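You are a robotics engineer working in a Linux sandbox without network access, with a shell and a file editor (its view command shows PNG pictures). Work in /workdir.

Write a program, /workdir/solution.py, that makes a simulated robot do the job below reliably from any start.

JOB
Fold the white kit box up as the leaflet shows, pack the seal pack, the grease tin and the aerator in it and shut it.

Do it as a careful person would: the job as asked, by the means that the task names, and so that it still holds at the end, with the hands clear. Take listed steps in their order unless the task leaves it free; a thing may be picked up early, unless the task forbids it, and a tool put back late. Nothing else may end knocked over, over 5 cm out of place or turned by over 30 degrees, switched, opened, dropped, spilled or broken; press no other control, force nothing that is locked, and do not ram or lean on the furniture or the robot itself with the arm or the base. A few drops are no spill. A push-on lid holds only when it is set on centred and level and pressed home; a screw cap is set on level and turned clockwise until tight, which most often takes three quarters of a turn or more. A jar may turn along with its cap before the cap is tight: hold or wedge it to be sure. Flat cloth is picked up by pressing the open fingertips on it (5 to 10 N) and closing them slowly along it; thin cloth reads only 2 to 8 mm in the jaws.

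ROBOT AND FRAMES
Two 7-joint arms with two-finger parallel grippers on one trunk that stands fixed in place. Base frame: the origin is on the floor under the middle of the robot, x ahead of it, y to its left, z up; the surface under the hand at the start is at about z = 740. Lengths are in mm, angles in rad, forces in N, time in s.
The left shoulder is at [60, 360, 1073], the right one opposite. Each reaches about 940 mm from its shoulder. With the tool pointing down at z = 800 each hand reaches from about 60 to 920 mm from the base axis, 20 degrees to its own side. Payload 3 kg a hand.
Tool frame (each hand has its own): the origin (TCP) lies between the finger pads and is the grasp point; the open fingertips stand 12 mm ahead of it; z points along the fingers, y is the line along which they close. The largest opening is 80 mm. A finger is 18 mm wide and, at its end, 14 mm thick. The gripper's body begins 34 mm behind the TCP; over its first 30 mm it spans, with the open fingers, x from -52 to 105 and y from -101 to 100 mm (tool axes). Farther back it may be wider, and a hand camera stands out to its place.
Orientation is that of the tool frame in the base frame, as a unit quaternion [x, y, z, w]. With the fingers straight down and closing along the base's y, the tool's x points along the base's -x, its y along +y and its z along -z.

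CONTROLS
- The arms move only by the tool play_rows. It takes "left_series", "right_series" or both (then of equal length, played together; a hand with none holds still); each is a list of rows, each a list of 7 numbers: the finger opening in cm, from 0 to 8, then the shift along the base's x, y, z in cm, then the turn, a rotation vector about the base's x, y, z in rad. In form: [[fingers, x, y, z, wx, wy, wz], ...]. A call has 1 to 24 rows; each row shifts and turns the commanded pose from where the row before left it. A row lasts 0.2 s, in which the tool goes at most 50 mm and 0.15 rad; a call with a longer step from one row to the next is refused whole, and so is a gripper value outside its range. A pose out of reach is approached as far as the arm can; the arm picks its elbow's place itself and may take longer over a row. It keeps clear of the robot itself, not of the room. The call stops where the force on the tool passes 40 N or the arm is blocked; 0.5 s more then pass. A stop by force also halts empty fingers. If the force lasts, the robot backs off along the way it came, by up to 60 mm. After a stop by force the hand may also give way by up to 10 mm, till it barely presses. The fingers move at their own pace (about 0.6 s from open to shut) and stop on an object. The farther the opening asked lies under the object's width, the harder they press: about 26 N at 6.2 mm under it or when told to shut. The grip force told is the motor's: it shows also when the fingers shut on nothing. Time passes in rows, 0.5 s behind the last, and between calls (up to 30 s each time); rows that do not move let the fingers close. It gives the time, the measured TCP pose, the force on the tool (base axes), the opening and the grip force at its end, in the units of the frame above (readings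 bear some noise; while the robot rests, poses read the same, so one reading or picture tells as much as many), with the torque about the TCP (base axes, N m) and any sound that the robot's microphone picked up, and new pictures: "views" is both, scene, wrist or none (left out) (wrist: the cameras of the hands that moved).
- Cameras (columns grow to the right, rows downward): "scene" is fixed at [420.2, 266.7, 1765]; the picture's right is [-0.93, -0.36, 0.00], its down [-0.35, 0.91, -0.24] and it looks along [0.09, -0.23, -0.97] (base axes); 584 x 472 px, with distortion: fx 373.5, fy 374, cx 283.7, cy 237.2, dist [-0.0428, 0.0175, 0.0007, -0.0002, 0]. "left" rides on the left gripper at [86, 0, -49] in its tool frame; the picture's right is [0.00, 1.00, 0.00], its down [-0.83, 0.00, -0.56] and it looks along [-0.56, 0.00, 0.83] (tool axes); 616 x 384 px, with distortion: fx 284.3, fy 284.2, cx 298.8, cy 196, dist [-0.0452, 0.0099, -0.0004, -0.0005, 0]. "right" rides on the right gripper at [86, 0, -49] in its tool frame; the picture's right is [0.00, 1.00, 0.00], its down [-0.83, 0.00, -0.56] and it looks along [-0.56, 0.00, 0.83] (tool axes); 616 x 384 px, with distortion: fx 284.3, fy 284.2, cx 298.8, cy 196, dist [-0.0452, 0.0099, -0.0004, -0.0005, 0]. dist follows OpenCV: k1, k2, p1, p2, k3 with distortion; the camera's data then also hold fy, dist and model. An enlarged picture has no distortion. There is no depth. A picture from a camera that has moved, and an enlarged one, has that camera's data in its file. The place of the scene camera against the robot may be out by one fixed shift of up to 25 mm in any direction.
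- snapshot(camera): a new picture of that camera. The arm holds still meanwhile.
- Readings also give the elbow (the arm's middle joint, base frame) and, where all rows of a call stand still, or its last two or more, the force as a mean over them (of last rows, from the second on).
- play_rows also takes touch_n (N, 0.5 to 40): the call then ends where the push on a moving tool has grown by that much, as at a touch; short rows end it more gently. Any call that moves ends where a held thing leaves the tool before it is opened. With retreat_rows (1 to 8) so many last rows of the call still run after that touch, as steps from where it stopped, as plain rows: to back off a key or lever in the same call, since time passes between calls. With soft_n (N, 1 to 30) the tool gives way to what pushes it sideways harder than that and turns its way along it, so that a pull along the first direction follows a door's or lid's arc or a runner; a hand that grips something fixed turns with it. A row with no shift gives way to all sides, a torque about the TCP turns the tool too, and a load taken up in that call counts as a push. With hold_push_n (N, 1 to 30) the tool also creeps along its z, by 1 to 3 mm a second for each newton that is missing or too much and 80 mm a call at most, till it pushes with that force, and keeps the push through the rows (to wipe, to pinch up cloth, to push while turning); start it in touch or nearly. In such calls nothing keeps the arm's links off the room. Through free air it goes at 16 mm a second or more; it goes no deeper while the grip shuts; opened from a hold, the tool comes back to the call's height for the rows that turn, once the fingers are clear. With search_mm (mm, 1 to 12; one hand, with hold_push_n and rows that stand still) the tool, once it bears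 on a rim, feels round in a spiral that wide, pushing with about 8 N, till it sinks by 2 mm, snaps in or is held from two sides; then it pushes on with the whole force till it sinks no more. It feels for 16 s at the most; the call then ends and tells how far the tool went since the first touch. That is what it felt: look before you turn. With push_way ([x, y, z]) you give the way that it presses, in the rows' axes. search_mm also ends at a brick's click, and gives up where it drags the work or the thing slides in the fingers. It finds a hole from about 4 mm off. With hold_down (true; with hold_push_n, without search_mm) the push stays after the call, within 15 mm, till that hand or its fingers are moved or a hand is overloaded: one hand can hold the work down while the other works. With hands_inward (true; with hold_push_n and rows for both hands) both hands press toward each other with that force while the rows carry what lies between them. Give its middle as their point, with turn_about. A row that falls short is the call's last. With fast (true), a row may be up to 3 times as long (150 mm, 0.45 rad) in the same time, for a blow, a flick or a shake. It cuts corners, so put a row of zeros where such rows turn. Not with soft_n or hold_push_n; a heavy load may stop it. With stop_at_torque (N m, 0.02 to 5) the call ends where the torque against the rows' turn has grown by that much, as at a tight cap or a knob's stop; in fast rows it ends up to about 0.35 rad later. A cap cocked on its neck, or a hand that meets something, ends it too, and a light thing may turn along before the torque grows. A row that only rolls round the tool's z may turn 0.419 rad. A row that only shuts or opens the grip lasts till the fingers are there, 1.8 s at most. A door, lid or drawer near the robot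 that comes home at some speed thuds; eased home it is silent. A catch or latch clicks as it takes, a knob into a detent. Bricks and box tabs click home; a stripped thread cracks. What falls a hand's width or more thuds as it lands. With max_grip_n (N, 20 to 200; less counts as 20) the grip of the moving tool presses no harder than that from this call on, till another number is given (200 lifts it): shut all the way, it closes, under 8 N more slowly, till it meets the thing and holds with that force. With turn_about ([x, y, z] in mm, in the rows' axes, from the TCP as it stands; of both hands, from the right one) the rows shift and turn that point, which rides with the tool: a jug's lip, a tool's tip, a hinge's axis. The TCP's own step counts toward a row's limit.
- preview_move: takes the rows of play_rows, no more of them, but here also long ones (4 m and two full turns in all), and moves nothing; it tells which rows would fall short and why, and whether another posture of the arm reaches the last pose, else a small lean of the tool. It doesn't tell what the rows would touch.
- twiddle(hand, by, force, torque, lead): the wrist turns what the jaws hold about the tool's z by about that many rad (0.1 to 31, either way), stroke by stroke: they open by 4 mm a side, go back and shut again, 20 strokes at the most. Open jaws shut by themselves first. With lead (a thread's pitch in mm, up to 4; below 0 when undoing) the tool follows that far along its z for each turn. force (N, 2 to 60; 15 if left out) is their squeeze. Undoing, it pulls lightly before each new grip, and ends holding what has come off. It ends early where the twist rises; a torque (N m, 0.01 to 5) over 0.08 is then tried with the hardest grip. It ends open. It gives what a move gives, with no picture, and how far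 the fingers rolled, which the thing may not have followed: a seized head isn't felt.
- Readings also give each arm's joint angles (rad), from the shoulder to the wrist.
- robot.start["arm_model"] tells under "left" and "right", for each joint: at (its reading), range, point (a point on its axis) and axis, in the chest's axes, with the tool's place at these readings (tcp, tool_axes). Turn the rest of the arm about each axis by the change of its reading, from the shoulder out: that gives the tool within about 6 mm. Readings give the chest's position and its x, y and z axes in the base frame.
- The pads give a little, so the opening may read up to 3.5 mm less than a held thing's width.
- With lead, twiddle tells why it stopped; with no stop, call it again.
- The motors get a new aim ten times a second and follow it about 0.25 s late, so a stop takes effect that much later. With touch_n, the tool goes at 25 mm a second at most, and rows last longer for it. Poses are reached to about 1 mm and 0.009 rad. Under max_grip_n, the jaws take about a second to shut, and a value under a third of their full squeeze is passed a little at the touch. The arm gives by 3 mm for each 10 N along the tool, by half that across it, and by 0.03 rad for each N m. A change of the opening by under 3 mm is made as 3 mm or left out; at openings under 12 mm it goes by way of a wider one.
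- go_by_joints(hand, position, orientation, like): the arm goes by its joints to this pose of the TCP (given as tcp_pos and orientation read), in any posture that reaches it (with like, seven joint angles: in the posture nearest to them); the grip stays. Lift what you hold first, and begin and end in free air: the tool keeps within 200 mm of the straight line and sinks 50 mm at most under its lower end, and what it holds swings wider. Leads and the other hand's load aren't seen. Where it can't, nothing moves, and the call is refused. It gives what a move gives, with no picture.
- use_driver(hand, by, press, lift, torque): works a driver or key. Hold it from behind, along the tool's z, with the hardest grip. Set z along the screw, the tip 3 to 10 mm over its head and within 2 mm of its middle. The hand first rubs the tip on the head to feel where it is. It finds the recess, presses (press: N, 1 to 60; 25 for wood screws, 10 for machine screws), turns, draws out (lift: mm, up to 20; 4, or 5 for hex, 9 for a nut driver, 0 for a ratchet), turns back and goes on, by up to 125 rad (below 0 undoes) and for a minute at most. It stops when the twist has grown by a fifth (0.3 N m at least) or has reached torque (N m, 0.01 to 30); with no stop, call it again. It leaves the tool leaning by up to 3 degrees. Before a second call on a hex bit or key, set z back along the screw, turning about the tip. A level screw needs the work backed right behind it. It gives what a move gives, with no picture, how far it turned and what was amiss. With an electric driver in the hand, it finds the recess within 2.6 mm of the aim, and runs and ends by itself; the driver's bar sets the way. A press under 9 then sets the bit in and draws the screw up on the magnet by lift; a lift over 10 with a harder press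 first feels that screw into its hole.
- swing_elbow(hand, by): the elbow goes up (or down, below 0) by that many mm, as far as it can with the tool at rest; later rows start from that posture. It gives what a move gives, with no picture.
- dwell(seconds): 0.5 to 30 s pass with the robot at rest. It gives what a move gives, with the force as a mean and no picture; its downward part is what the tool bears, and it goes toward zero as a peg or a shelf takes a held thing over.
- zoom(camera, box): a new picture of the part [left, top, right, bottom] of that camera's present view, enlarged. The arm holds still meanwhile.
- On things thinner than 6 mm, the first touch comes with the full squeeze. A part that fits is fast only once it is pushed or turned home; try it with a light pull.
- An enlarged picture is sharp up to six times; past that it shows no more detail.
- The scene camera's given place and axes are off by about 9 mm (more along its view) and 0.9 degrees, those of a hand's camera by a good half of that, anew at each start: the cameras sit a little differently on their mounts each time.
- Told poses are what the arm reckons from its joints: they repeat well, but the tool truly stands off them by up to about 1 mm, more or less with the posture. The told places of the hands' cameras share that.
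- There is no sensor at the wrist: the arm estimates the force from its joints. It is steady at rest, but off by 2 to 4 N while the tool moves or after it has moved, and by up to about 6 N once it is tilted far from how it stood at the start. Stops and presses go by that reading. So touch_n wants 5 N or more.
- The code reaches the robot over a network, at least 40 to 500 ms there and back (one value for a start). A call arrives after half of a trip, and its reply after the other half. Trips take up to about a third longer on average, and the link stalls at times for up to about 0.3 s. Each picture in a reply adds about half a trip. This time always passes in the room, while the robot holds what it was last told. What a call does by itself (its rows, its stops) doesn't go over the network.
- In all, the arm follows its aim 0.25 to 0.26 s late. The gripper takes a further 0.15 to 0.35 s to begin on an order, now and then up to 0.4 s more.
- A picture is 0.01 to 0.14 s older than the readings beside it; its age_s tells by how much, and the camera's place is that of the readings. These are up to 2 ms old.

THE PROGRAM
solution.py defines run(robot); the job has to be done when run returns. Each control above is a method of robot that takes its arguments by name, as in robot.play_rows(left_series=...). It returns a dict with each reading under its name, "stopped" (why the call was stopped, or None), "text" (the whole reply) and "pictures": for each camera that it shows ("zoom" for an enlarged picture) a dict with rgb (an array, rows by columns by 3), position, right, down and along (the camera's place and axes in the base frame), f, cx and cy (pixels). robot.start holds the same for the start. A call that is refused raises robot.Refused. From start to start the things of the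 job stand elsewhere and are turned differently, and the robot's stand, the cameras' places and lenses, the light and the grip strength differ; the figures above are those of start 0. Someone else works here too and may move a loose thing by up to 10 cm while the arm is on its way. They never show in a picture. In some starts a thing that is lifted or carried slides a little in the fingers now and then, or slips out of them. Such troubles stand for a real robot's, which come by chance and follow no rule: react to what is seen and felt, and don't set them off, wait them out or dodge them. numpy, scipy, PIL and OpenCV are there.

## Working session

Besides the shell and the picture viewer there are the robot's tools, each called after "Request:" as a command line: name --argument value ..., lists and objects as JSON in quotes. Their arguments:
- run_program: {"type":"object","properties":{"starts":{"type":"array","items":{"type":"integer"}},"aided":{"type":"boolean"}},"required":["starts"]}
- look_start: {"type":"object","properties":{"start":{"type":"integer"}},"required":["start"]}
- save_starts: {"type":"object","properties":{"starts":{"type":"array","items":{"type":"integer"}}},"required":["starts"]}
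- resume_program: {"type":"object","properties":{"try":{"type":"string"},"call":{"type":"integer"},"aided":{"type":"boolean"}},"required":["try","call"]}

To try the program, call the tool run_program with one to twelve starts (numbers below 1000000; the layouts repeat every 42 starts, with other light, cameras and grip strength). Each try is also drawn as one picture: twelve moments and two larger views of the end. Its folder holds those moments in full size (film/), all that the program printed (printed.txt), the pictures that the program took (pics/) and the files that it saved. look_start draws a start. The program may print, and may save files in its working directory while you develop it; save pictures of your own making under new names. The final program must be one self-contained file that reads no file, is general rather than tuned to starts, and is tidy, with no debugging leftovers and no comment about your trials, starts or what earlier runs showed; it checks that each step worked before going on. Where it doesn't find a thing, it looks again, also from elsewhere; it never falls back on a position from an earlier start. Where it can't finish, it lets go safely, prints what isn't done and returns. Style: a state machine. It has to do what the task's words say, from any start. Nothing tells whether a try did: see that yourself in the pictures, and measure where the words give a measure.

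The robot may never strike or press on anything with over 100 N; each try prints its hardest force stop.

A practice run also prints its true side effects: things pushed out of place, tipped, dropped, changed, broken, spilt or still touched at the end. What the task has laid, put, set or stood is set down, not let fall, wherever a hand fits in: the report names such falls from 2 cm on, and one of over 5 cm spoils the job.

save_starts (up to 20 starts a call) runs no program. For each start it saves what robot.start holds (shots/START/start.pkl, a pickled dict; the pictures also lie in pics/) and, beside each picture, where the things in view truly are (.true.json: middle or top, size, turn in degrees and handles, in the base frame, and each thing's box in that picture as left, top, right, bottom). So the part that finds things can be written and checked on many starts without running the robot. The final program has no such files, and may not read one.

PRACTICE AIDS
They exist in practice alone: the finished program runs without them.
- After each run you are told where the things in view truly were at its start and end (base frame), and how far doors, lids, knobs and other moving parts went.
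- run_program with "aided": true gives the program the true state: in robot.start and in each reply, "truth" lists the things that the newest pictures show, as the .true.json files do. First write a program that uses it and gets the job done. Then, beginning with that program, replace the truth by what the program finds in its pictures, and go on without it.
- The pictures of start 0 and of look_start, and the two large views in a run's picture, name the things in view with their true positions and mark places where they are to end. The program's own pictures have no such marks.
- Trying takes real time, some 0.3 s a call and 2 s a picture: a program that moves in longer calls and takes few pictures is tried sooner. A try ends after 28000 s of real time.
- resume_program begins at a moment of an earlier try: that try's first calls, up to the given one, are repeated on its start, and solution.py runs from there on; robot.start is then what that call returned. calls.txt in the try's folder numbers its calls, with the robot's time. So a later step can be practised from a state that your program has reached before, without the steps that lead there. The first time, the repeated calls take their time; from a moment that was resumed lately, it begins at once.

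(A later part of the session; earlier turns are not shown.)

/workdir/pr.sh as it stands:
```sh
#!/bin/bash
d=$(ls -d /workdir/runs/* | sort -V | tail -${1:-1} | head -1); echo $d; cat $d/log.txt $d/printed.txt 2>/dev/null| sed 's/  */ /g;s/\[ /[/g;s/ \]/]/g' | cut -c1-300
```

```bash
cd /workdir; cat dev/w.py; cat dev/e24.py; cat dev/dry.py
```

```text
UP=A(0,0,1); TIP=13.1; CARD=2.8
class Abort(Exception): pass
class Work:
    """u: away from the robot, v: toward the lid"""
    def __init__(s,robot):
        s.b=Bot(robot); s.r=robot; s.see()
        s.fore,s.aft=('left','right') if s.v[1]<0 else ('right','left')
        s.own={s.fore:-1,s.aft:1}; s.other={s.fore:s.aft,s.aft:s.fore}; s.quiet=False
    def see(s):
        b=s.b; T=b.truth; t=T['white kit box']; a=math.radians(t['yaw']); c=np.array(t['centre'],float)
        v=A(-math.sin(a),math.cos(a),0)
        n='white kit box lid flap'
        if n in s.fresh():
            v=unit((np.array(T[n]['pivot'])-c)*A(1,1,0))
        s.v=v; u=np.cross(v,UP); s.flip=1 if u[0]>0 else -1; s.u=u*s.flip; s.c=A(c[0],c[1],740)
        b.c=s.c; b.B=np.column_stack([s.u,s.v,UP])
    def fresh(s): return [t['name'] for t in s.b.last.get('truth',[])]
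    def W(s,*p): return s.b.W(*p)
    def V(s,*p): return s.b.V(*p)
    def name(s,side,part): return 'white kit box '+('right ' if side*s.flip>0 else 'left ')+part
    def ang(s,n): return s.b.truth.get(n if n.startswith('white') else 'white kit box '+n,{}).get('now',-99)
    def R(s,h,spin=0,lu=0,lv=0):
        """fingers down; camera toward the robot, spun outward by spin; the top leans toward +u by lu and toward +v by lv"""
        a=math.radians(spin); x=-s.u*math.cos(a)+s.own[h]*s.v*math.sin(a)
        R=frame(-UP,np.cross(-UP,x))
        return rot(np.cross(UP,s.u),lu)@rot(np.cross(UP,s.v),lv)@R
    def low(s,R): return A(-8*np.clip(R[2,0]*10,-1,1),0,TIP)
    def face(s,R,d,g=0):
        """lower edge of the finger face that looks along d (x face if shut, pad if open)"""
        d=s.V(d)
        return A(9*np.sign(d@R[:,0]),0,TIP) if g==0 else A(0,-g/2*np.sign(d@R[:,1]),TIP)
    def at(s,p,R,pt,g=0): return (s.W(p)-R@pt,R,g)
    def tip(s,h,pt): return s.b.L(s.b.pos(h)+s.b.ori(h)@pt)
    def F(s,h): return s.b.B.T@s.b.force(h)
    def go(s,ways,**k):
        r=s.b.go(**ways,**k)
        if r['stopped'] and 'touch_n' not in k or 'out of reach' in r['text']: s.rep('abort'); raise Abort()
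        return r
    def rep(s,tag,h=None,pt=None):
        if s.quiet: return
        b=s.b; t=b.truth['white kit box']; o=f"[{tag}] t{b.last['clock']:.0f}"
        if h: o+=f" tip{s.tip(h,pt)}"
        print(o,f"Ff{s.F(s.fore).round()} Fa{s.F(s.aft).round()}",b.angles(),f"box{b.L(t['centre'])[:2].round()} {t['yaw']:.0f}/{t['tilt']}")
    def lift(s,*hs,z=90):
        s.go({h:[(s.b.p[h]+UP*14,),(s.b.p[h]*A(1,1,0)+UP*max(740+z,s.b.p[h][2]+15),)] for h in hs})
        for h in hs: s.b.sync(h)
    def park(s,*hs):
        s.go({h:[s.at((0,70+s.own[h]*230,110),s.R(h,90),A(0,0,TIP),s.b.g[h])] for h in hs})
    def hold(s,h,p,R,P,g=80,side=0):
        pt=s.low(R); p=A(*p,CARD)
        s.go({h:[s.at(p+UP*z,R,pt,g) for z in(75,16)]})
        s.go({h:[s.at(p-UP*P/2.8,R,pt,g)]},step=4)
        s.trim(h,A(0,0,P)-side); s.trim(h,A(0,0,P)-side)
    def trim(s,h,F):
        d=(s.F(h)-F)/A(4,4,3.2)
        s.go({h:[(s.b.p[h]+s.V(np.clip(d,-4,4)),)]})
    def drag(s,c,yaw=0,P=6):
        b=s.b; pts={s.fore:(A(0,-50,CARD),s.R(s.fore,90)),s.aft:(A(0,240,CARD),s.R(s.aft,90))}
        s.go({h:[s.at(p+UP*z,R,s.low(R)) for z in(100,14)] for h,(p,R) in pts.items()})
        s.go({h:[s.at(p-UP*P/2.3,R,s.low(R))] for h,(p,R) in pts.items()},step=4); s.rep('on')
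        a=math.atan2(s.u[1],s.u[0]); Q=rot(UP,yaw-math.degrees(a)); c=A(*c,740)
        s.go({h:[(c+Q@(b.p[h]-s.c),Q@b.R[h])] for h in pts},step=8,turn=0.04); s.rep('moved')
        s.lift(*pts); b.snap(); s.see(); print('at',s.c,s.u,'want',c)
    def d(s,h,v,**k): return s.go({h:[(s.b.p[h]+s.V(v),)]},**k)
    def edge(s,R,out,g):
        pt=s.face(R,-out,g)
        if g: pt[0]=s.low(R)[0]
        return pt
    def crack(s,h,name,org,out,L,R,g=80,N=14,top=48):
        b=s.b; org=A(*org,0); out=A(*out,0); pt=s.edge(R,out,g)
        P=lambda r,z: s.at(org+out*r+UP*z,R,pt,g)
        s.go({h:[P(L+7,z) for z in((70,12) if b.p[h][2]>795 else (12,))]}); b.sync(h); F0=s.F(h)
        s.go({h:[P(L+4,-2.5)]},step=4); a=s.tip(h,pt)
        r=L-N/2.3-2
        s.go({h:[P(r,-3.5)]},step=3); p=s.tip(h,pt); o=f'crack {name[14:]}: down {a[2]:.1f} push {(p-org)@out:.1f},{p[2]:.1f} F{s.F(h).round()} |'
        arc=lambda t: P(r*math.cos(t)-2*math.sin(t),a[2]+r*math.sin(t)+2*math.cos(t)+(L-r)*0)
        last=0
        for th in(10,22,top):
            s.go({h:[arc(t) for t in np.radians(np.linspace(last,th,int((th-last)/4)+1)[1:])]}); last=th
            t=math.radians(th); f=s.F(h)-F0; n=f@out*math.cos(t)+f[2]*math.sin(t); o+=f' {s.ang(name):.0f}/N{n:.0f}/z{f[2]:.0f}'
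            if n<2.5: break
            r-=np.clip((N-n)/2.5,-2,3)
        ok=n>=2.5
        if ok: b.take(s.r.dwell(seconds=2))
        p=s.tip(h,pt)-org
        s.go({h:[P(L+3,p[2]*0.8),P(L+7,12)]},step=8); print(o,'rest',s.ang(name),'box',b.L(b.truth['white kit box']['centre']).round()[:2])
        return ok
    def over(s,h,name,org,out,L,R,g=80,a0=19,top=150,hold=8):
        b=s.b; org=A(*org,0); out=A(*out,0); pt=s.edge(R,out,g)
        P=lambda r,z: s.at(org+out*r+UP*z,R,pt,g)
        d=min(L*math.sin(math.radians(a0))-2,0.33*L); z0=L*math.sin(math.radians(a0))-d
        s.go({h:[P(L+7,12)]}); b.sync(h); s.go({h:[P(L+6,z0)]},step=5)
        way=[]
        for th in np.linspace(a0,top,int((top-a0)/6)):
            a=math.radians(th); T=2.0
            if th<90: q=(L*math.cos(a)+1.4*math.sin(a)-T,L*math.sin(a)-d)
            else: q=((L-d)*math.cos(a)+(1.4-T)*math.sin(a),1.4+(L-d)*math.sin(a)-(1.4-T)*math.cos(a))
            way.append(P(*q))
        o=f'over {name[14:]}:'
        for k in range(0,len(way),6):
            s.go({h:way[k:k+6]}); o+=f' {s.ang(name):.0f}{s.F(h).round()}'
        b.take(s.r.dwell(seconds=hold)); o+=f' held {s.ang(name)}'
        p=s.tip(h,pt)-org
        s.go({h:[P(p@out+12,L+6),P(10,72)]},step=10); b.sync(h); print(o,'rest',s.ang(name),'box',b.L(b.truth['white kit box']['centre']).round()[:2])
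    def ear(s,h,side,end,top,r=43,z=30,hold=8):
        b=s.b; name=s.name(side,('front' if end<0 else 'back')+' ear'); R0=s.R(h,90); pt=A(0,0,TIP)
        d0=s.V(0,end,0); ax=np.cross(d0,s.V(-side,0,0)); org=A(91.5*side,93.2*end,0)
        def P(phi,z,g):
            Q=rot(ax,phi); return s.at(org+UP*z+b.B.T@Q@d0*r,Q@R0,pt,g)
        s.go({h:[P(0,72,40)]}); b.sync(h); s.go({h:[P(0,z,40)]},step=15); s.go({h:[P(0,z,0)]}); o=f'ear {name[14:]}: g{b.last[h+"_finger_gap"]}'
        ph=np.linspace(0,top,25)
        for k in range(1,25,8):
            s.go({h:[P(t,z+1.5,0) for t in ph[k:k+8]]}); o+=f" {s.ang(name):.0f}/{s.ang(s.name(side,'side')):.0f}/{s.F(h).round()}"
        b.take(s.r.dwell(seconds=hold)); o+=f' held {s.ang(name)}'
        back=top*0.6+3
        s.go({h:[P(t,z+1.5,0) for t in np.linspace(top,back,9)[1:]]}); s.go({h:[P(back,z+1.5,24)]}); s.go({h:[P(back,72,24)]},step=15,views='scene')
        print(o,'rest',s.ang(name),s.ang(s.name(side,'side')),'box',b.L(b.truth['white kit box']['centre']).round()[:2])
    def chain(s): return '/'.join(f'{s.ang(n):.0f}' for n in('front wall','wall top','inner wall'))
    def front(s):
        b=s.b; F,H=s.fore,s.aft; X=-55; ch=s.chain; pt=A(0,0,TIP)
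        Rh=s.R(H,90,0,20); ph=A(-91.5,45,16)
        def Hh(t,g=0,dz=0):
            Q=rot(np.cross(UP,s.v),t); piv=A(0,367,0)
            return s.at(piv+b.B.T@Q@b.B@(ph-piv)+UP*dz,Q@rot(np.cross(UP,s.u),-2.5*t)@Rh,pt,g)
        def P(y,z,lean,g=50):
            R=s.R(F,0,0,-lean); return s.at((X,y,z),R,s.face(R,A(0,-1,0),g),g)
        def O(y,z,lean,g=50):
            R=s.R(F,0,0,-lean); return s.at((X,y,z),R,A(0,(g/2+14)*np.sign(s.v@R[:,1]),TIP),g)
        s.go({H:[Hh(0,40,70)],F:[O(-215,80,10)]}); b.sync(H); s.go({H:[Hh(0,40)]},step=15); s.go({H:[Hh(0,0)]}); print('grip',b.last[H+'_finger_gap'],s.F(H).round())
        s.go({H:[Hh(3.2)],F:[O(-215,30,10)]},step=8); b.sync(F); s.go({F:[O(-212,15.5,10)]},step=8,views='both'); s.rep('tilted'); print(b.L(b.truth['white kit box inner wall']['centre']))
        L=102.4; d=16; gam=math.radians(10); f=A(-math.sin(gam),math.cos(gam))
        s.go({F:[O(-197.8+2.8+2.5,15.5,10)]},step=4); s.rep('touch')
        ts=np.linspace(3.2,0,7)[1:]; wf=[]
        for t in ts:
            zh=464*math.sin(math.radians(t)); y=367-463.6*math.cos(math.radians(t))-math.sqrt((L-3)**2-(31.5-zh)**2)
            wf.append(O(y+2.8,15.5,10))
        s.go({H:[Hh(t) for t in ts],F:wf}); s.rep('down')
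        s.go({H:[Hh(0,0,-3)]})
        way=[]
        for th in np.linspace(18.5,90,13)[1:]:
            t=math.radians(th); e=A(-96.6-(L-3)*math.cos(t),(L-3)*math.sin(t))
            way.append(O(*(e-d*f),10))
        way[-1]=O(-96.6,83,10)
        for k in range(0,12,4): s.go({F:way[k:k+4]}); print('up',ch(),s.F(F).round(),s.F(H).round())
        way=[]
        for th in np.linspace(10,150,15):
            t=math.radians(th); dd=A(math.sin(t),math.cos(t)); w=math.radians(min(th,90)*0.85)
            q=A(-96.6,49.4)+6.9*A(math.sin(w),math.cos(w))+dd*(28+13*min(1,th/140))
            lean=10*min(1,(150-th)/50)
            if th<90: way.append(O(*q,lean))
            else:
                p=q-A(7*(th==90),0)
                way.append(P(p[0],p[1],lean,min(50,p[0]+98+(150-th)/4)))
        st=lambda t: print(t,ch(),s.F(F).round(),s.F(H).round(),b.last[F+'_finger_gap'],b.last[F+'_finger_force'],s.tip(F,A(0,0,TIP)).round(1),[round(s.ang(s.name(k,n))) for k in(-1,1) for n in('side','front ear')])
        for k in range(0,15,3):
            s.go({F:way[k:k+3]},step=3.5); st('roll')
        for g,z in((25,13),(21.5,14),(18,16),(15,18),(12,20),(8,21),(0,21)):
            s.go({F:[P(-98.5+max(g,9.5),z,0,max(g,9.5))[:2]+(g,)]}); b.take(s.r.dwell(seconds=0.5)); st('pinch')
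        s.d(F,(0,0,-8),step=2); st('down')
        s.go({F:[(None,None,26)]}); st('open')
        s.go({H:[(None,None,30)]}); s.lift(F,H); s.park(H); R=s.R(F,0)
        s.go({F:[s.at((0,-93,z),R,pt) for z in(90,64)]}); b.sync(F)
        s.go({F:[s.at((0,-93,44),R,pt)]},step=4); st('press'); s.lift(F); b.snap(); s.see(); s.rep('front')
    def lid(s):
        b=s.b; p=b.L(b.truth['white kit box lid flap']['pivot']); la=math.radians(s.ang('lid'))
        return math.degrees(math.atan2(p[2]-1.4,p[1]-96.6)-math.atan2(182.9*math.sin(la),48.1+182.9*math.cos(la))),s.ang('lid')
    def lidst(s):
        b=s.b; be=s.lid()[0]
        return f'b{be:.0f} '+' '.join(f'{k}{s.ang(n):.0f}' for k,n in(('l','lid'),('f','lid flap'),('wn',s.name(-1,'lid wing')),('wf',s.name(1,'lid wing'))))+f" F{s.F(s.fore).round()} A{s.F(s.aft).round()} g{s.b.last[s.aft+'_finger_gap']} tilt{b.truth['white kit box']['tilt']}"
    def pitch(s,p,t): return A(0,-98,0)+rot((1,0,0),t)@(A(*p)-A(0,-98,0))
    def Fl(s,be,la,ph,g,X=-25,t=0,out=0,pull=0):
        e=lambda a: A(0,math.cos(math.radians(a)),math.sin(math.radians(a)))
        p=A(X,96.6,1.4)+48.1*e(be)+(182.9+pull)*e(be+la)+(21+out)*e(be+la+ph)
        return s.at(s.pitch(p,t),s.R(s.aft,0,0,90-t-be-la-ph),A(0,0,TIP),g)
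    def back(s):
        b=s.b; F,H=s.fore,s.aft; pt=A(0,0,TIP); Fl=s.Fl
        Hf=lambda t,g=0,dz=0: s.at(s.pitch((-91.5,0,26+dz),t),s.R(F,90,0,-15-t),pt,g)
        s.go({F:[Hf(0,40,55)]}); b.sync(F); s.go({F:[Hf(0,40)]},step=15); s.go({F:[Hf(0,0)]}); print('grip',b.last[F+'_finger_gap'])
        s.go({H:[s.at((0,400,140),s.R(H,45,0,30),pt,80),Fl(-3,0,0,80,t=22,out=45)]}); b.sync(H)
        s.go({F:[Hf(t) for t in np.linspace(0,22,7)[1:]]},views='scene'); print('tilt',s.lidst(),b.L(b.truth['white kit box lid flap']['pivot']))
        s.go({H:[Fl(-3,0,0,80,t=22)]},step=20); s.go({H:[Fl(-3,0,0,0,t=22)]}); print('got',s.lidst())
        ts=np.linspace(22,0,8)[1:]
        s.go({F:[Hf(t,0,-4*(t==0)) for t in ts],H:[Fl(22-t,0,0,0,t=t,pull=(22-t)/8) for t in ts]}); print('level',s.lidst())
        for a,c in((22,55),(55,90)):
            s.go({H:[Fl(t,0,0,0,pull=3) for t in np.linspace(a,c,7)[1:]]}); print('up',s.lidst())
        s.go({H:[Fl(90,12,-10,0,pull=3)]}); b.take(s.r.dwell(seconds=6)); print('held',s.lidst())
        s.go({H:[Fl(90-30*k,12+38*k,-10,0) for k in np.linspace(0,1,7)[1:]]}); b.take(s.r.dwell(seconds=6)); print('crease',s.lidst())
        s.go({H:[Fl(56,38,0,0)]}); s.go({H:[Fl(56,38,0,80)]}); s.go({H:[Fl(48,26,0,80)]},step=15); s.look_lid(); print('rest',s.lidst())
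    def look_lid(s):
        b=s.b; H=s.aft
        s.go({H:[(b.p[H]-b.R[H][:,2]*40,),s.at((0,130,330),s.R(H,0,0,10),A(0,0,TIP),80)]},views='wrist'); b.sync(H)
    def wing(s,side,top=104,gam=15,hold=8):
        be,la=s.lid(); b=s.b; H=s.aft; a=math.radians(be+la); d=A(0,math.cos(a),math.sin(a)); n=A(0,-math.sin(a),math.cos(a)); c,sn=math.cos(math.radians(gam)),math.sin(math.radians(gam))
        o=A(87*side,96.6+48.1*math.cos(math.radians(be)),1.4+48.1*math.sin(math.radians(be)))
        def P(ph,g,back=0):
            t=math.radians(ph); e=A(side,0,0)*math.cos(t)+n*math.sin(t); z=-(d*c+e*sn); x=-e*c+d*sn
            R=frame(s.V(z),np.cross(s.V(z),s.V(x)))
            return s.at(o+d*150+e*25-z*back,R,A(0,0,TIP),g)
        s.go({H:[s.at(o*A(0,1,1)+d*250,s.R(H,60,0,12),A(0,0,TIP),80),P(0,80,95)]}); b.sync(H)
        s.go({H:[P(0,80)]},step=20,views='wrist'); print('at wing',s.lidst()); s.go({H:[P(0,0)]}); print('got',s.lidst())
        ph=np.linspace(0,top,19)
        s.go({H:[P(t,0) for t in ph[1:]]}); print('tw',s.lidst())
        b.take(s.r.dwell(seconds=hold)); r=top*0.6
        s.go({H:[P(t,0) for t in np.linspace(top,r,8)[1:]]}); s.go({H:[P(r,24)]}); s.go({H:[P(r,24,55)]},step=20); s.look_lid(); print('rest',s.lidst())
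    def flap(s,top=95,hold=8,X=40):
        b=s.b; H=s.aft; Fl=s.Fl; be,la=s.lid()
        s.go({H:[Fl(be,la,0,80,X,out=45)]}); b.sync(H)
        s.go({H:[Fl(be,la,0,80,X)]},step=20); s.go({H:[Fl(be,la,0,0,X)]}); print('got',s.lidst())
        back=max(0,be+la-58)/2
        way=lambda k,ph,g=0,**kw: Fl(be-back*k,la-back*k,ph,g,X,**kw)
        ks=np.linspace(0,1,19)
        for k in(1,7,13): s.go({H:[way(t,top*t) for t in ks[k:k+6]]}); print('tw',s.lidst())
        b.take(s.r.dwell(seconds=hold)); r=top*0.58
        s.go({H:[way(1-k,top+(r-top)*k) for k in np.linspace(0,1,6)[1:]]})
        s.go({H:[way(0,r,30)]}); s.go({H:[way(0,r,30,out=30)]},step=20); s.look_lid(); print('rest',s.lidst())
    def sides(s):
        F,H=s.fore,s.aft; s.park(F)
        s.hold(H,(0,168),s.R(H,90,0,24),28); s.rep('hold')
        for side in(1,-1):
            s.trim(H,A(-6*side,0,28)); s.trim(H,A(-6*side,0,28))
            n=s.name(side,'side'); R=s.R(F,90,3*side,-18)
            for k in range(3):
                if s.crack(F,n,(91.5*side,78),(side,0),48.4,R): break
            s.over(F,n,(91.5*side,70),(side,0),48.4,R)
        s.park(F); s.lift(H); s.b.snap(); s.see(); s.rep('sides')
    def ears(s):
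        F,H=s.fore,s.aft
        s.hold(H,(0,250),s.R(H,90,0,24),24)
        for end in(-1,1):
            for side in(1,-1): s.ear(F,side,end,135)
        s.park(F); s.lift(H); s.b.snap(); s.see(); s.rep('ears')
def run(robot):
    w=Work(robot)
    try: main(w)
    except Abort: print('ABORT')
def main(w):
    w.lift(w.fore); w.b.snap(); w.see(); w.back(); w.wing(1); w.wing(-1); w.flap(); w.b.snap()
import sys,pickle,json,numpy as np,os,inspect
from scipy.spatial.transform import Rotation as Rot
sys.path.insert(0,'/workdir'); sys.path.insert(0,'/workdir/dev'); os.chdir('/tmp')
import solution as S
from kin import Arm
def hull(arm,p,R):
    pts=p+S.SPHERES[:,:3]@R.T; w=p-R[:,2]*207; j=arm.P[4]; el=arm.P[3]
    a=[(w+j)/2]+[j+(el-j)*k for k in(0,.12,.24,.36,.5,.75,1)]
    return np.vstack([pts,a]),np.r_[S.SPHERES[:,3],[55]*len(a)]
class Fake:
    class Refused(Exception): pass
    def __init__(s,n,at=None):
        s.start=pickle.load(open(f'/workdir/shots/{n}/start.pkl','rb')); th={}
        for c in('scene','left','right'):
            for t in json.load(open(f'/workdir/shots/{n}/pics/000_{c}.true.json'))['things']: th[t['name']]=t
        if at:
            B=th['white kit box']; B['centre']=[at[0],at[1],741]; B['yaw']=at[2]; a=np.radians(at[2]); th['white kit box lid flap']={'name':'white kit box lid flap','now':0,'pivot':[at[0]-327*np.sin(a),at[1]+327*np.cos(a),741],'centre':[0,0,0]}
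        for k in S.SHORT: th.setdefault('white kit box '+k,{'name':'white kit box '+k,'now':0.0,'centre':th['white kit box']['centre'],'pivot':th['white kit box']['centre']})
        for t in th.values():
            if 'now' in t and 'back wall' not in t['name']: t['now']=20.0
        s.start['truth']=list(th.values()); s.st=dict(s.start); s.st['text']=''; s.n=0; s.arm={h:Arm(s.start,h) for h in('left','right')}; s.out={}
    def play_rows(s,left_series=None,right_series=None,**k):
        s.n+=1; fs=[f for f in inspect.stack()[2:] if f.function not in('go','d','one','<lambda>')]; tag=f'{fs[0].function}:{fs[0].lineno}'
        o=s.out.setdefault(tag,[1e9,None,0,9,''])
        for i in range(len(left_series or right_series)):
            hs=[]
            for h,r in(('left',left_series),('right',right_series)):
                if r:
                    r=np.array(r[i]); assert np.linalg.norm(r[1:4])<=5.001 and np.linalg.norm(r[4:])<=0.1501 and 0<=r[0]<=8,(tag,r)
                    s.st[h+'_tcp_pos']=list(np.array(s.st[h+'_tcp_pos'])+10*r[1:4]); s.st[h+'_finger_gap']=r[0]*10
                    s.st[h+'_orientation']=list((Rot.from_rotvec(r[4:])*Rot.from_quat(s.st[h+'_orientation'])).as_quat())
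                p,R=np.array(s.st[h+'_tcp_pos']),Rot.from_quat(s.st[h+'_orientation']).as_matrix()
                if r is not None or not hasattr(s.arm[h],'P'):
                    e,m,j=s.arm[h].track(p,R,6); o[2]=max(o[2],e)
                    if m<o[3]: o[3]=m; o[4]=f'{h[0]}{j}'
                hs.append(hull(s.arm[h],p,R))
            D=np.linalg.norm(hs[0][0][:,None]-hs[1][0][None],axis=2)-hs[0][1][:,None]-hs[1][1][None]
            if D.min()<o[0]: o[0]=D.min(); o[1]=tuple(int(x) for x in np.unravel_index(D.argmin(),D.shape))
        return dict(s.st)
    def dwell(s,**k): return dict(s.st)
    snapshot=zoom=preview_move=dwell
LIM=float(sys.argv[2]) if len(sys.argv)>2 else 15
for at in [tuple(map(float,a.split(','))) for a in sys.argv[3:]] or [None]:
    S.Work.lid=lambda s:(47,25)
    f=Fake(int(sys.argv[1]),at); S.run(f)
    print(at,'calls',f.n,'; '.join(f'{t}'+(f' clear {o[0]:.0f}{o[1]}' if o[0]<LIM else '')+(f' ERR {o[2]:.0f}' if o[2]>3 else '')+(f' {o[4]} {o[3]:.2f}' if o[3]<0.1 else '') for t,o in f.out.items() if o[0]<LIM or o[2]>3 or o[3]<0.1))
```

```bash
cd /workdir; ls runs | tail -8; ./pr.sh; tail -5 runs/055_start24/calls.txt; cat dev/hull.py; cat dev/kin.py; ls runs/055_start24 runs/055_start24/pics; cat dev/ortho.py
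```

```text
048_start24
049_start24
050_start24
051_start24
052_start24
053_start24
054_start24
055_start24
/workdir/runs/055_start24
 ! taken
grip 2.8
tilt b36 l-2 f0 wn0 wf0 F[1. 1. -0.] A[1. 6. 4.] g80.0 tilt22 [0.1 303.2 143.]
got b37 l-1 f0 wn0 wf0 F[1. 1. -0.] A[-0. 9. 4.] g2.3 tilt22
level b14 l10 f-2 wn0 wf0 F[-2. 2. 10.] A[0. 3. 2.] g2.3 tilt0
up b30 l31 f-5 wn0 wf0 F[-2. 0. 16.] A[-0. 1. -5.] g2.3 tilt2
up b75 l19 f-4 wn0 wf0 F[1. 0. 13.] A[-1. -1. -4.] g2.3 tilt1
held b86 l17 f-10 wn0 wf0 F[-0. -1. 12.] A[1. 3. -2.] g2.3 tilt1
crease b62 l47 f-9 wn0 wf0 F[-1. -1. 11.] A[0. -2. 7.] g2.3 tilt0
rest b39 l22 f1 wn0 wf0 F[-2. 0. 12.] A[-1. 1. 2.] g80.0 tilt0
at wing b39 l22 f1 wn0 wf0 F[-0. 0. 9.] A[1. 6. 2.] g80.0 tilt0
got b39 l22 f1 wn0 wf0 F[-0. 0. 8.] A[1. 5. 2.] g2.3 tilt0
tw b38 l24 f-5 wn0 wf103 F[-1. -1. 8.] A[2. 2. 3.] g2.3 tilt1
rest b38 l22 f-1 wn0 wf60 F[0. -1. 7.] A[-1. 2. -0.] g80.0 tilt0
at wing b38 l22 f-1 wn0 wf60 F[-1. -0. 7.] A[-1. 2. 2.] g80.0 tilt0
got b38 l22 f-1 wn0 wf60 F[-1. -1. 8.] A[-1. 2. 2.] g2.3 tilt0
tw b36 l24 f-1 wn103 wf60 F[-1. 1. 9.] A[0. 2. 1.] g2.3 tilt0
rest b37 l22 f-1 wn60 wf60 F[-0. 2. 6.] A[-2. 1. 1.] g79.6 tilt0
got b37 l21 f0 wn60 wf60 F[-1. 1. 8.] A[-0. 4. 3.] g2.8 tilt0
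tw b36 l24 f30 wn60 wf60 F[1. 2. 5.] A[-1. -1. 1.] g2.8 tilt0
tw b35 l24 f61 wn60 wf60 F[1. 2. 8.] A[-1. -2. 3.] g2.8 tilt0
tw b35 l24 f94 wn60 wf60 F[1. 1. 9.] A[-2. -5. 5.] g2.8 tilt0
rest b37 l22 f55 wn60 wf60 F[0. -1. 5.] A[-0. 1. 1.] g80.0 tilt0
 ! taken
195 447.2 s play_rows
196 448.6 s play_rows
197 449.8 s play_rows
198 451.8 s play_rows
199 452.2 s snapshot
SPHERES=A(*[(0,y,z,27) for y in(-75,-50,-25,0,25,50,75) for z in(-60,-84)],(-40,0,-60,24),(86,0,-64,24),(55,0,-75,18),
          (0,0,-125,48),(0,0,-170,48),(0,0,-215,50),(0,0,-5,18))
def hull(h,p,R):
    pts=p+SPHERES[:,:3]@R.T; rad=list(SPHERES[:,3])
    sh=A(60,360 if h=='left' else -360,1073); w=p-R[:,2]*207
    d=unit((sh-w)*A(1,1,0)); el=sh+(w-sh)*A(.2,.2,0)+A(0,0,300)
    e=el-w; e=unit(e-R[:,2]*(e@R[:,2])); j=w+88*e
    arm=[w+44*e]+[j+(el-j)*k for k in(0,.12,.24,.36,.5)]
    return np.vstack([pts,arm]),np.array(rad+[55]*len(arm))
def clearance(l,r):
    a,ra=hull('left',*l); c,rc=hull('right',*r)
    D=np.linalg.norm(a[:,None]-c[None],axis=2)-ra[:,None]-rc[None]
    return D.min(),np.unravel_index(D.argmin(),D.shape)
import numpy as np
from scipy.spatial.transform import Rotation as Rot
def rod(a,t):
    K=np.array([[0,-a[2],a[1]],[a[2],0,-a[0]],[-a[1],a[0],0]]); return np.eye(3)+np.sin(t)*K+(1-np.cos(t))*K@K
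class Arm:
    def __init__(s,start,h):
        m=start['arm_model'][h]; s.at=np.array(m['at']); s.rng=np.array(m['range']); c=np.array(start['chest position'])
        s.pt=np.array(m['point'])+c; s.ax=np.array(m['axis']); s.tcp=np.array(m['tcp'])+c; s.R0=np.array(m['tool_axes']).T; s.q=s.at.copy()
    def fk(s,q):
        R=np.eye(3); t=np.zeros(3); P=[];Ax=[]
        for i in range(7):
            P.append(R@s.pt[i]+t); Ax.append(R@s.ax[i]); Q=rod(s.ax[i],q[i]-s.at[i])
            t=t+R@(s.pt[i]-Q@s.pt[i]); R=R@Q
        return R@s.tcp+t,R@s.R0,np.array(P),np.array(Ax)
    def track(s,p,R,n=8):
        q=s.q
        for k in range(n):
            p0,R0,P,Ax=s.fk(q); e=np.r_[(p-p0)/300,Rot.from_matrix(R@R0.T).as_rotvec()]
            J=np.vstack([np.cross(Ax,p0-P).T/300,Ax.T])
            lo=q-s.rng[:,0]; hi=s.rng[:,1]-q
            w=np.ones(7); dq=J.T@np.linalg.solve(J@J.T+1e-4*np.eye(6),e)
            w[((lo<1e-3)&(dq<0))|((hi<1e-3)&(dq>0))]=0; Jw=J*w
            Ji=Jw.T@np.linalg.inv(Jw@Jw.T+1e-4*np.eye(6))
            g=np.clip(0.5-lo,0,None)-np.clip(0.5-hi,0,None); g[2]+=-0.02*q[2]
            dq=Ji@e+(np.eye(7)-Ji@Jw)@(g*w)*(0.15 if k<n-3 else 0)
            q=np.clip(q+dq*min(1,0.3/np.abs(dq).max()),*s.rng.T)
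        s.q=q; p0,R0,s.P,s.Ax=s.fk(q); m=np.minimum(q-s.rng[:,0],s.rng[:,1]-q)
        return np.linalg.norm(p-p0)+300*Rot.from_matrix(R@R0.T).magnitude(),m.min(),int(m.argmin())+1
runs/055_start24:
calls.txt
film
film.png
log.txt
pics
printed.txt
solution.py

runs/055_start24/pics:
188_scene.json
188_scene.png
193_scene.json
193_scene.png
207_right.json
207_right.png
210_right.json
210_right.png
218_right.json
218_right.png
221_right.json
221_right.png
229_right.json
229_right.png
241_right.json
241_right.png
242_scene.json
242_scene.png
import numpy as np,json,cv2,glob,sys
def load(f):
    c=json.load(open(f.replace('.png','.json'))); c={k:(np.array(v) if isinstance(v,list) else v) for k,v in c.items()}
    c['rgb']=cv2.imread(f); return c
def project(c,P):
    d=P-c['position']; z=d@c['along']; x=d@c['right']/z; y=d@c['down']/z
    if 'dist' in c:
        k1,k2,p1,p2,k3=c['dist']; r=x*x+y*y; q=1+k1*r+k2*r*r+k3*r**3
        x,y=x*q+2*p1*x*y+p2*(r+2*x*x),y*q+p1*(r+2*y*y)+2*p2*x*y
    return c['cx']+c['f']*x,c['cy']+c.get('fy',c['f'])*y
def ortho(c,cen,yaw,xr,yr,s,z):
    X,Y=np.meshgrid(np.arange(xr[0],xr[1],1/s),np.arange(yr[0],yr[1],1/s),indexing='ij')
    a=np.radians(yaw); P=np.stack([cen[0]+X*np.cos(a)-Y*np.sin(a),cen[1]+X*np.sin(a)+Y*np.cos(a),0*X+z],-1)
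    u,v=project(c,P)
    im=cv2.remap(c['rgb'],u.astype('f4'),v.astype('f4'),cv2.INTER_LINEAR)
    h,w=c['rgb'].shape[:2]
    return im,(u>1)&(u<w-2)&(v>1)&(v<h-2)
```

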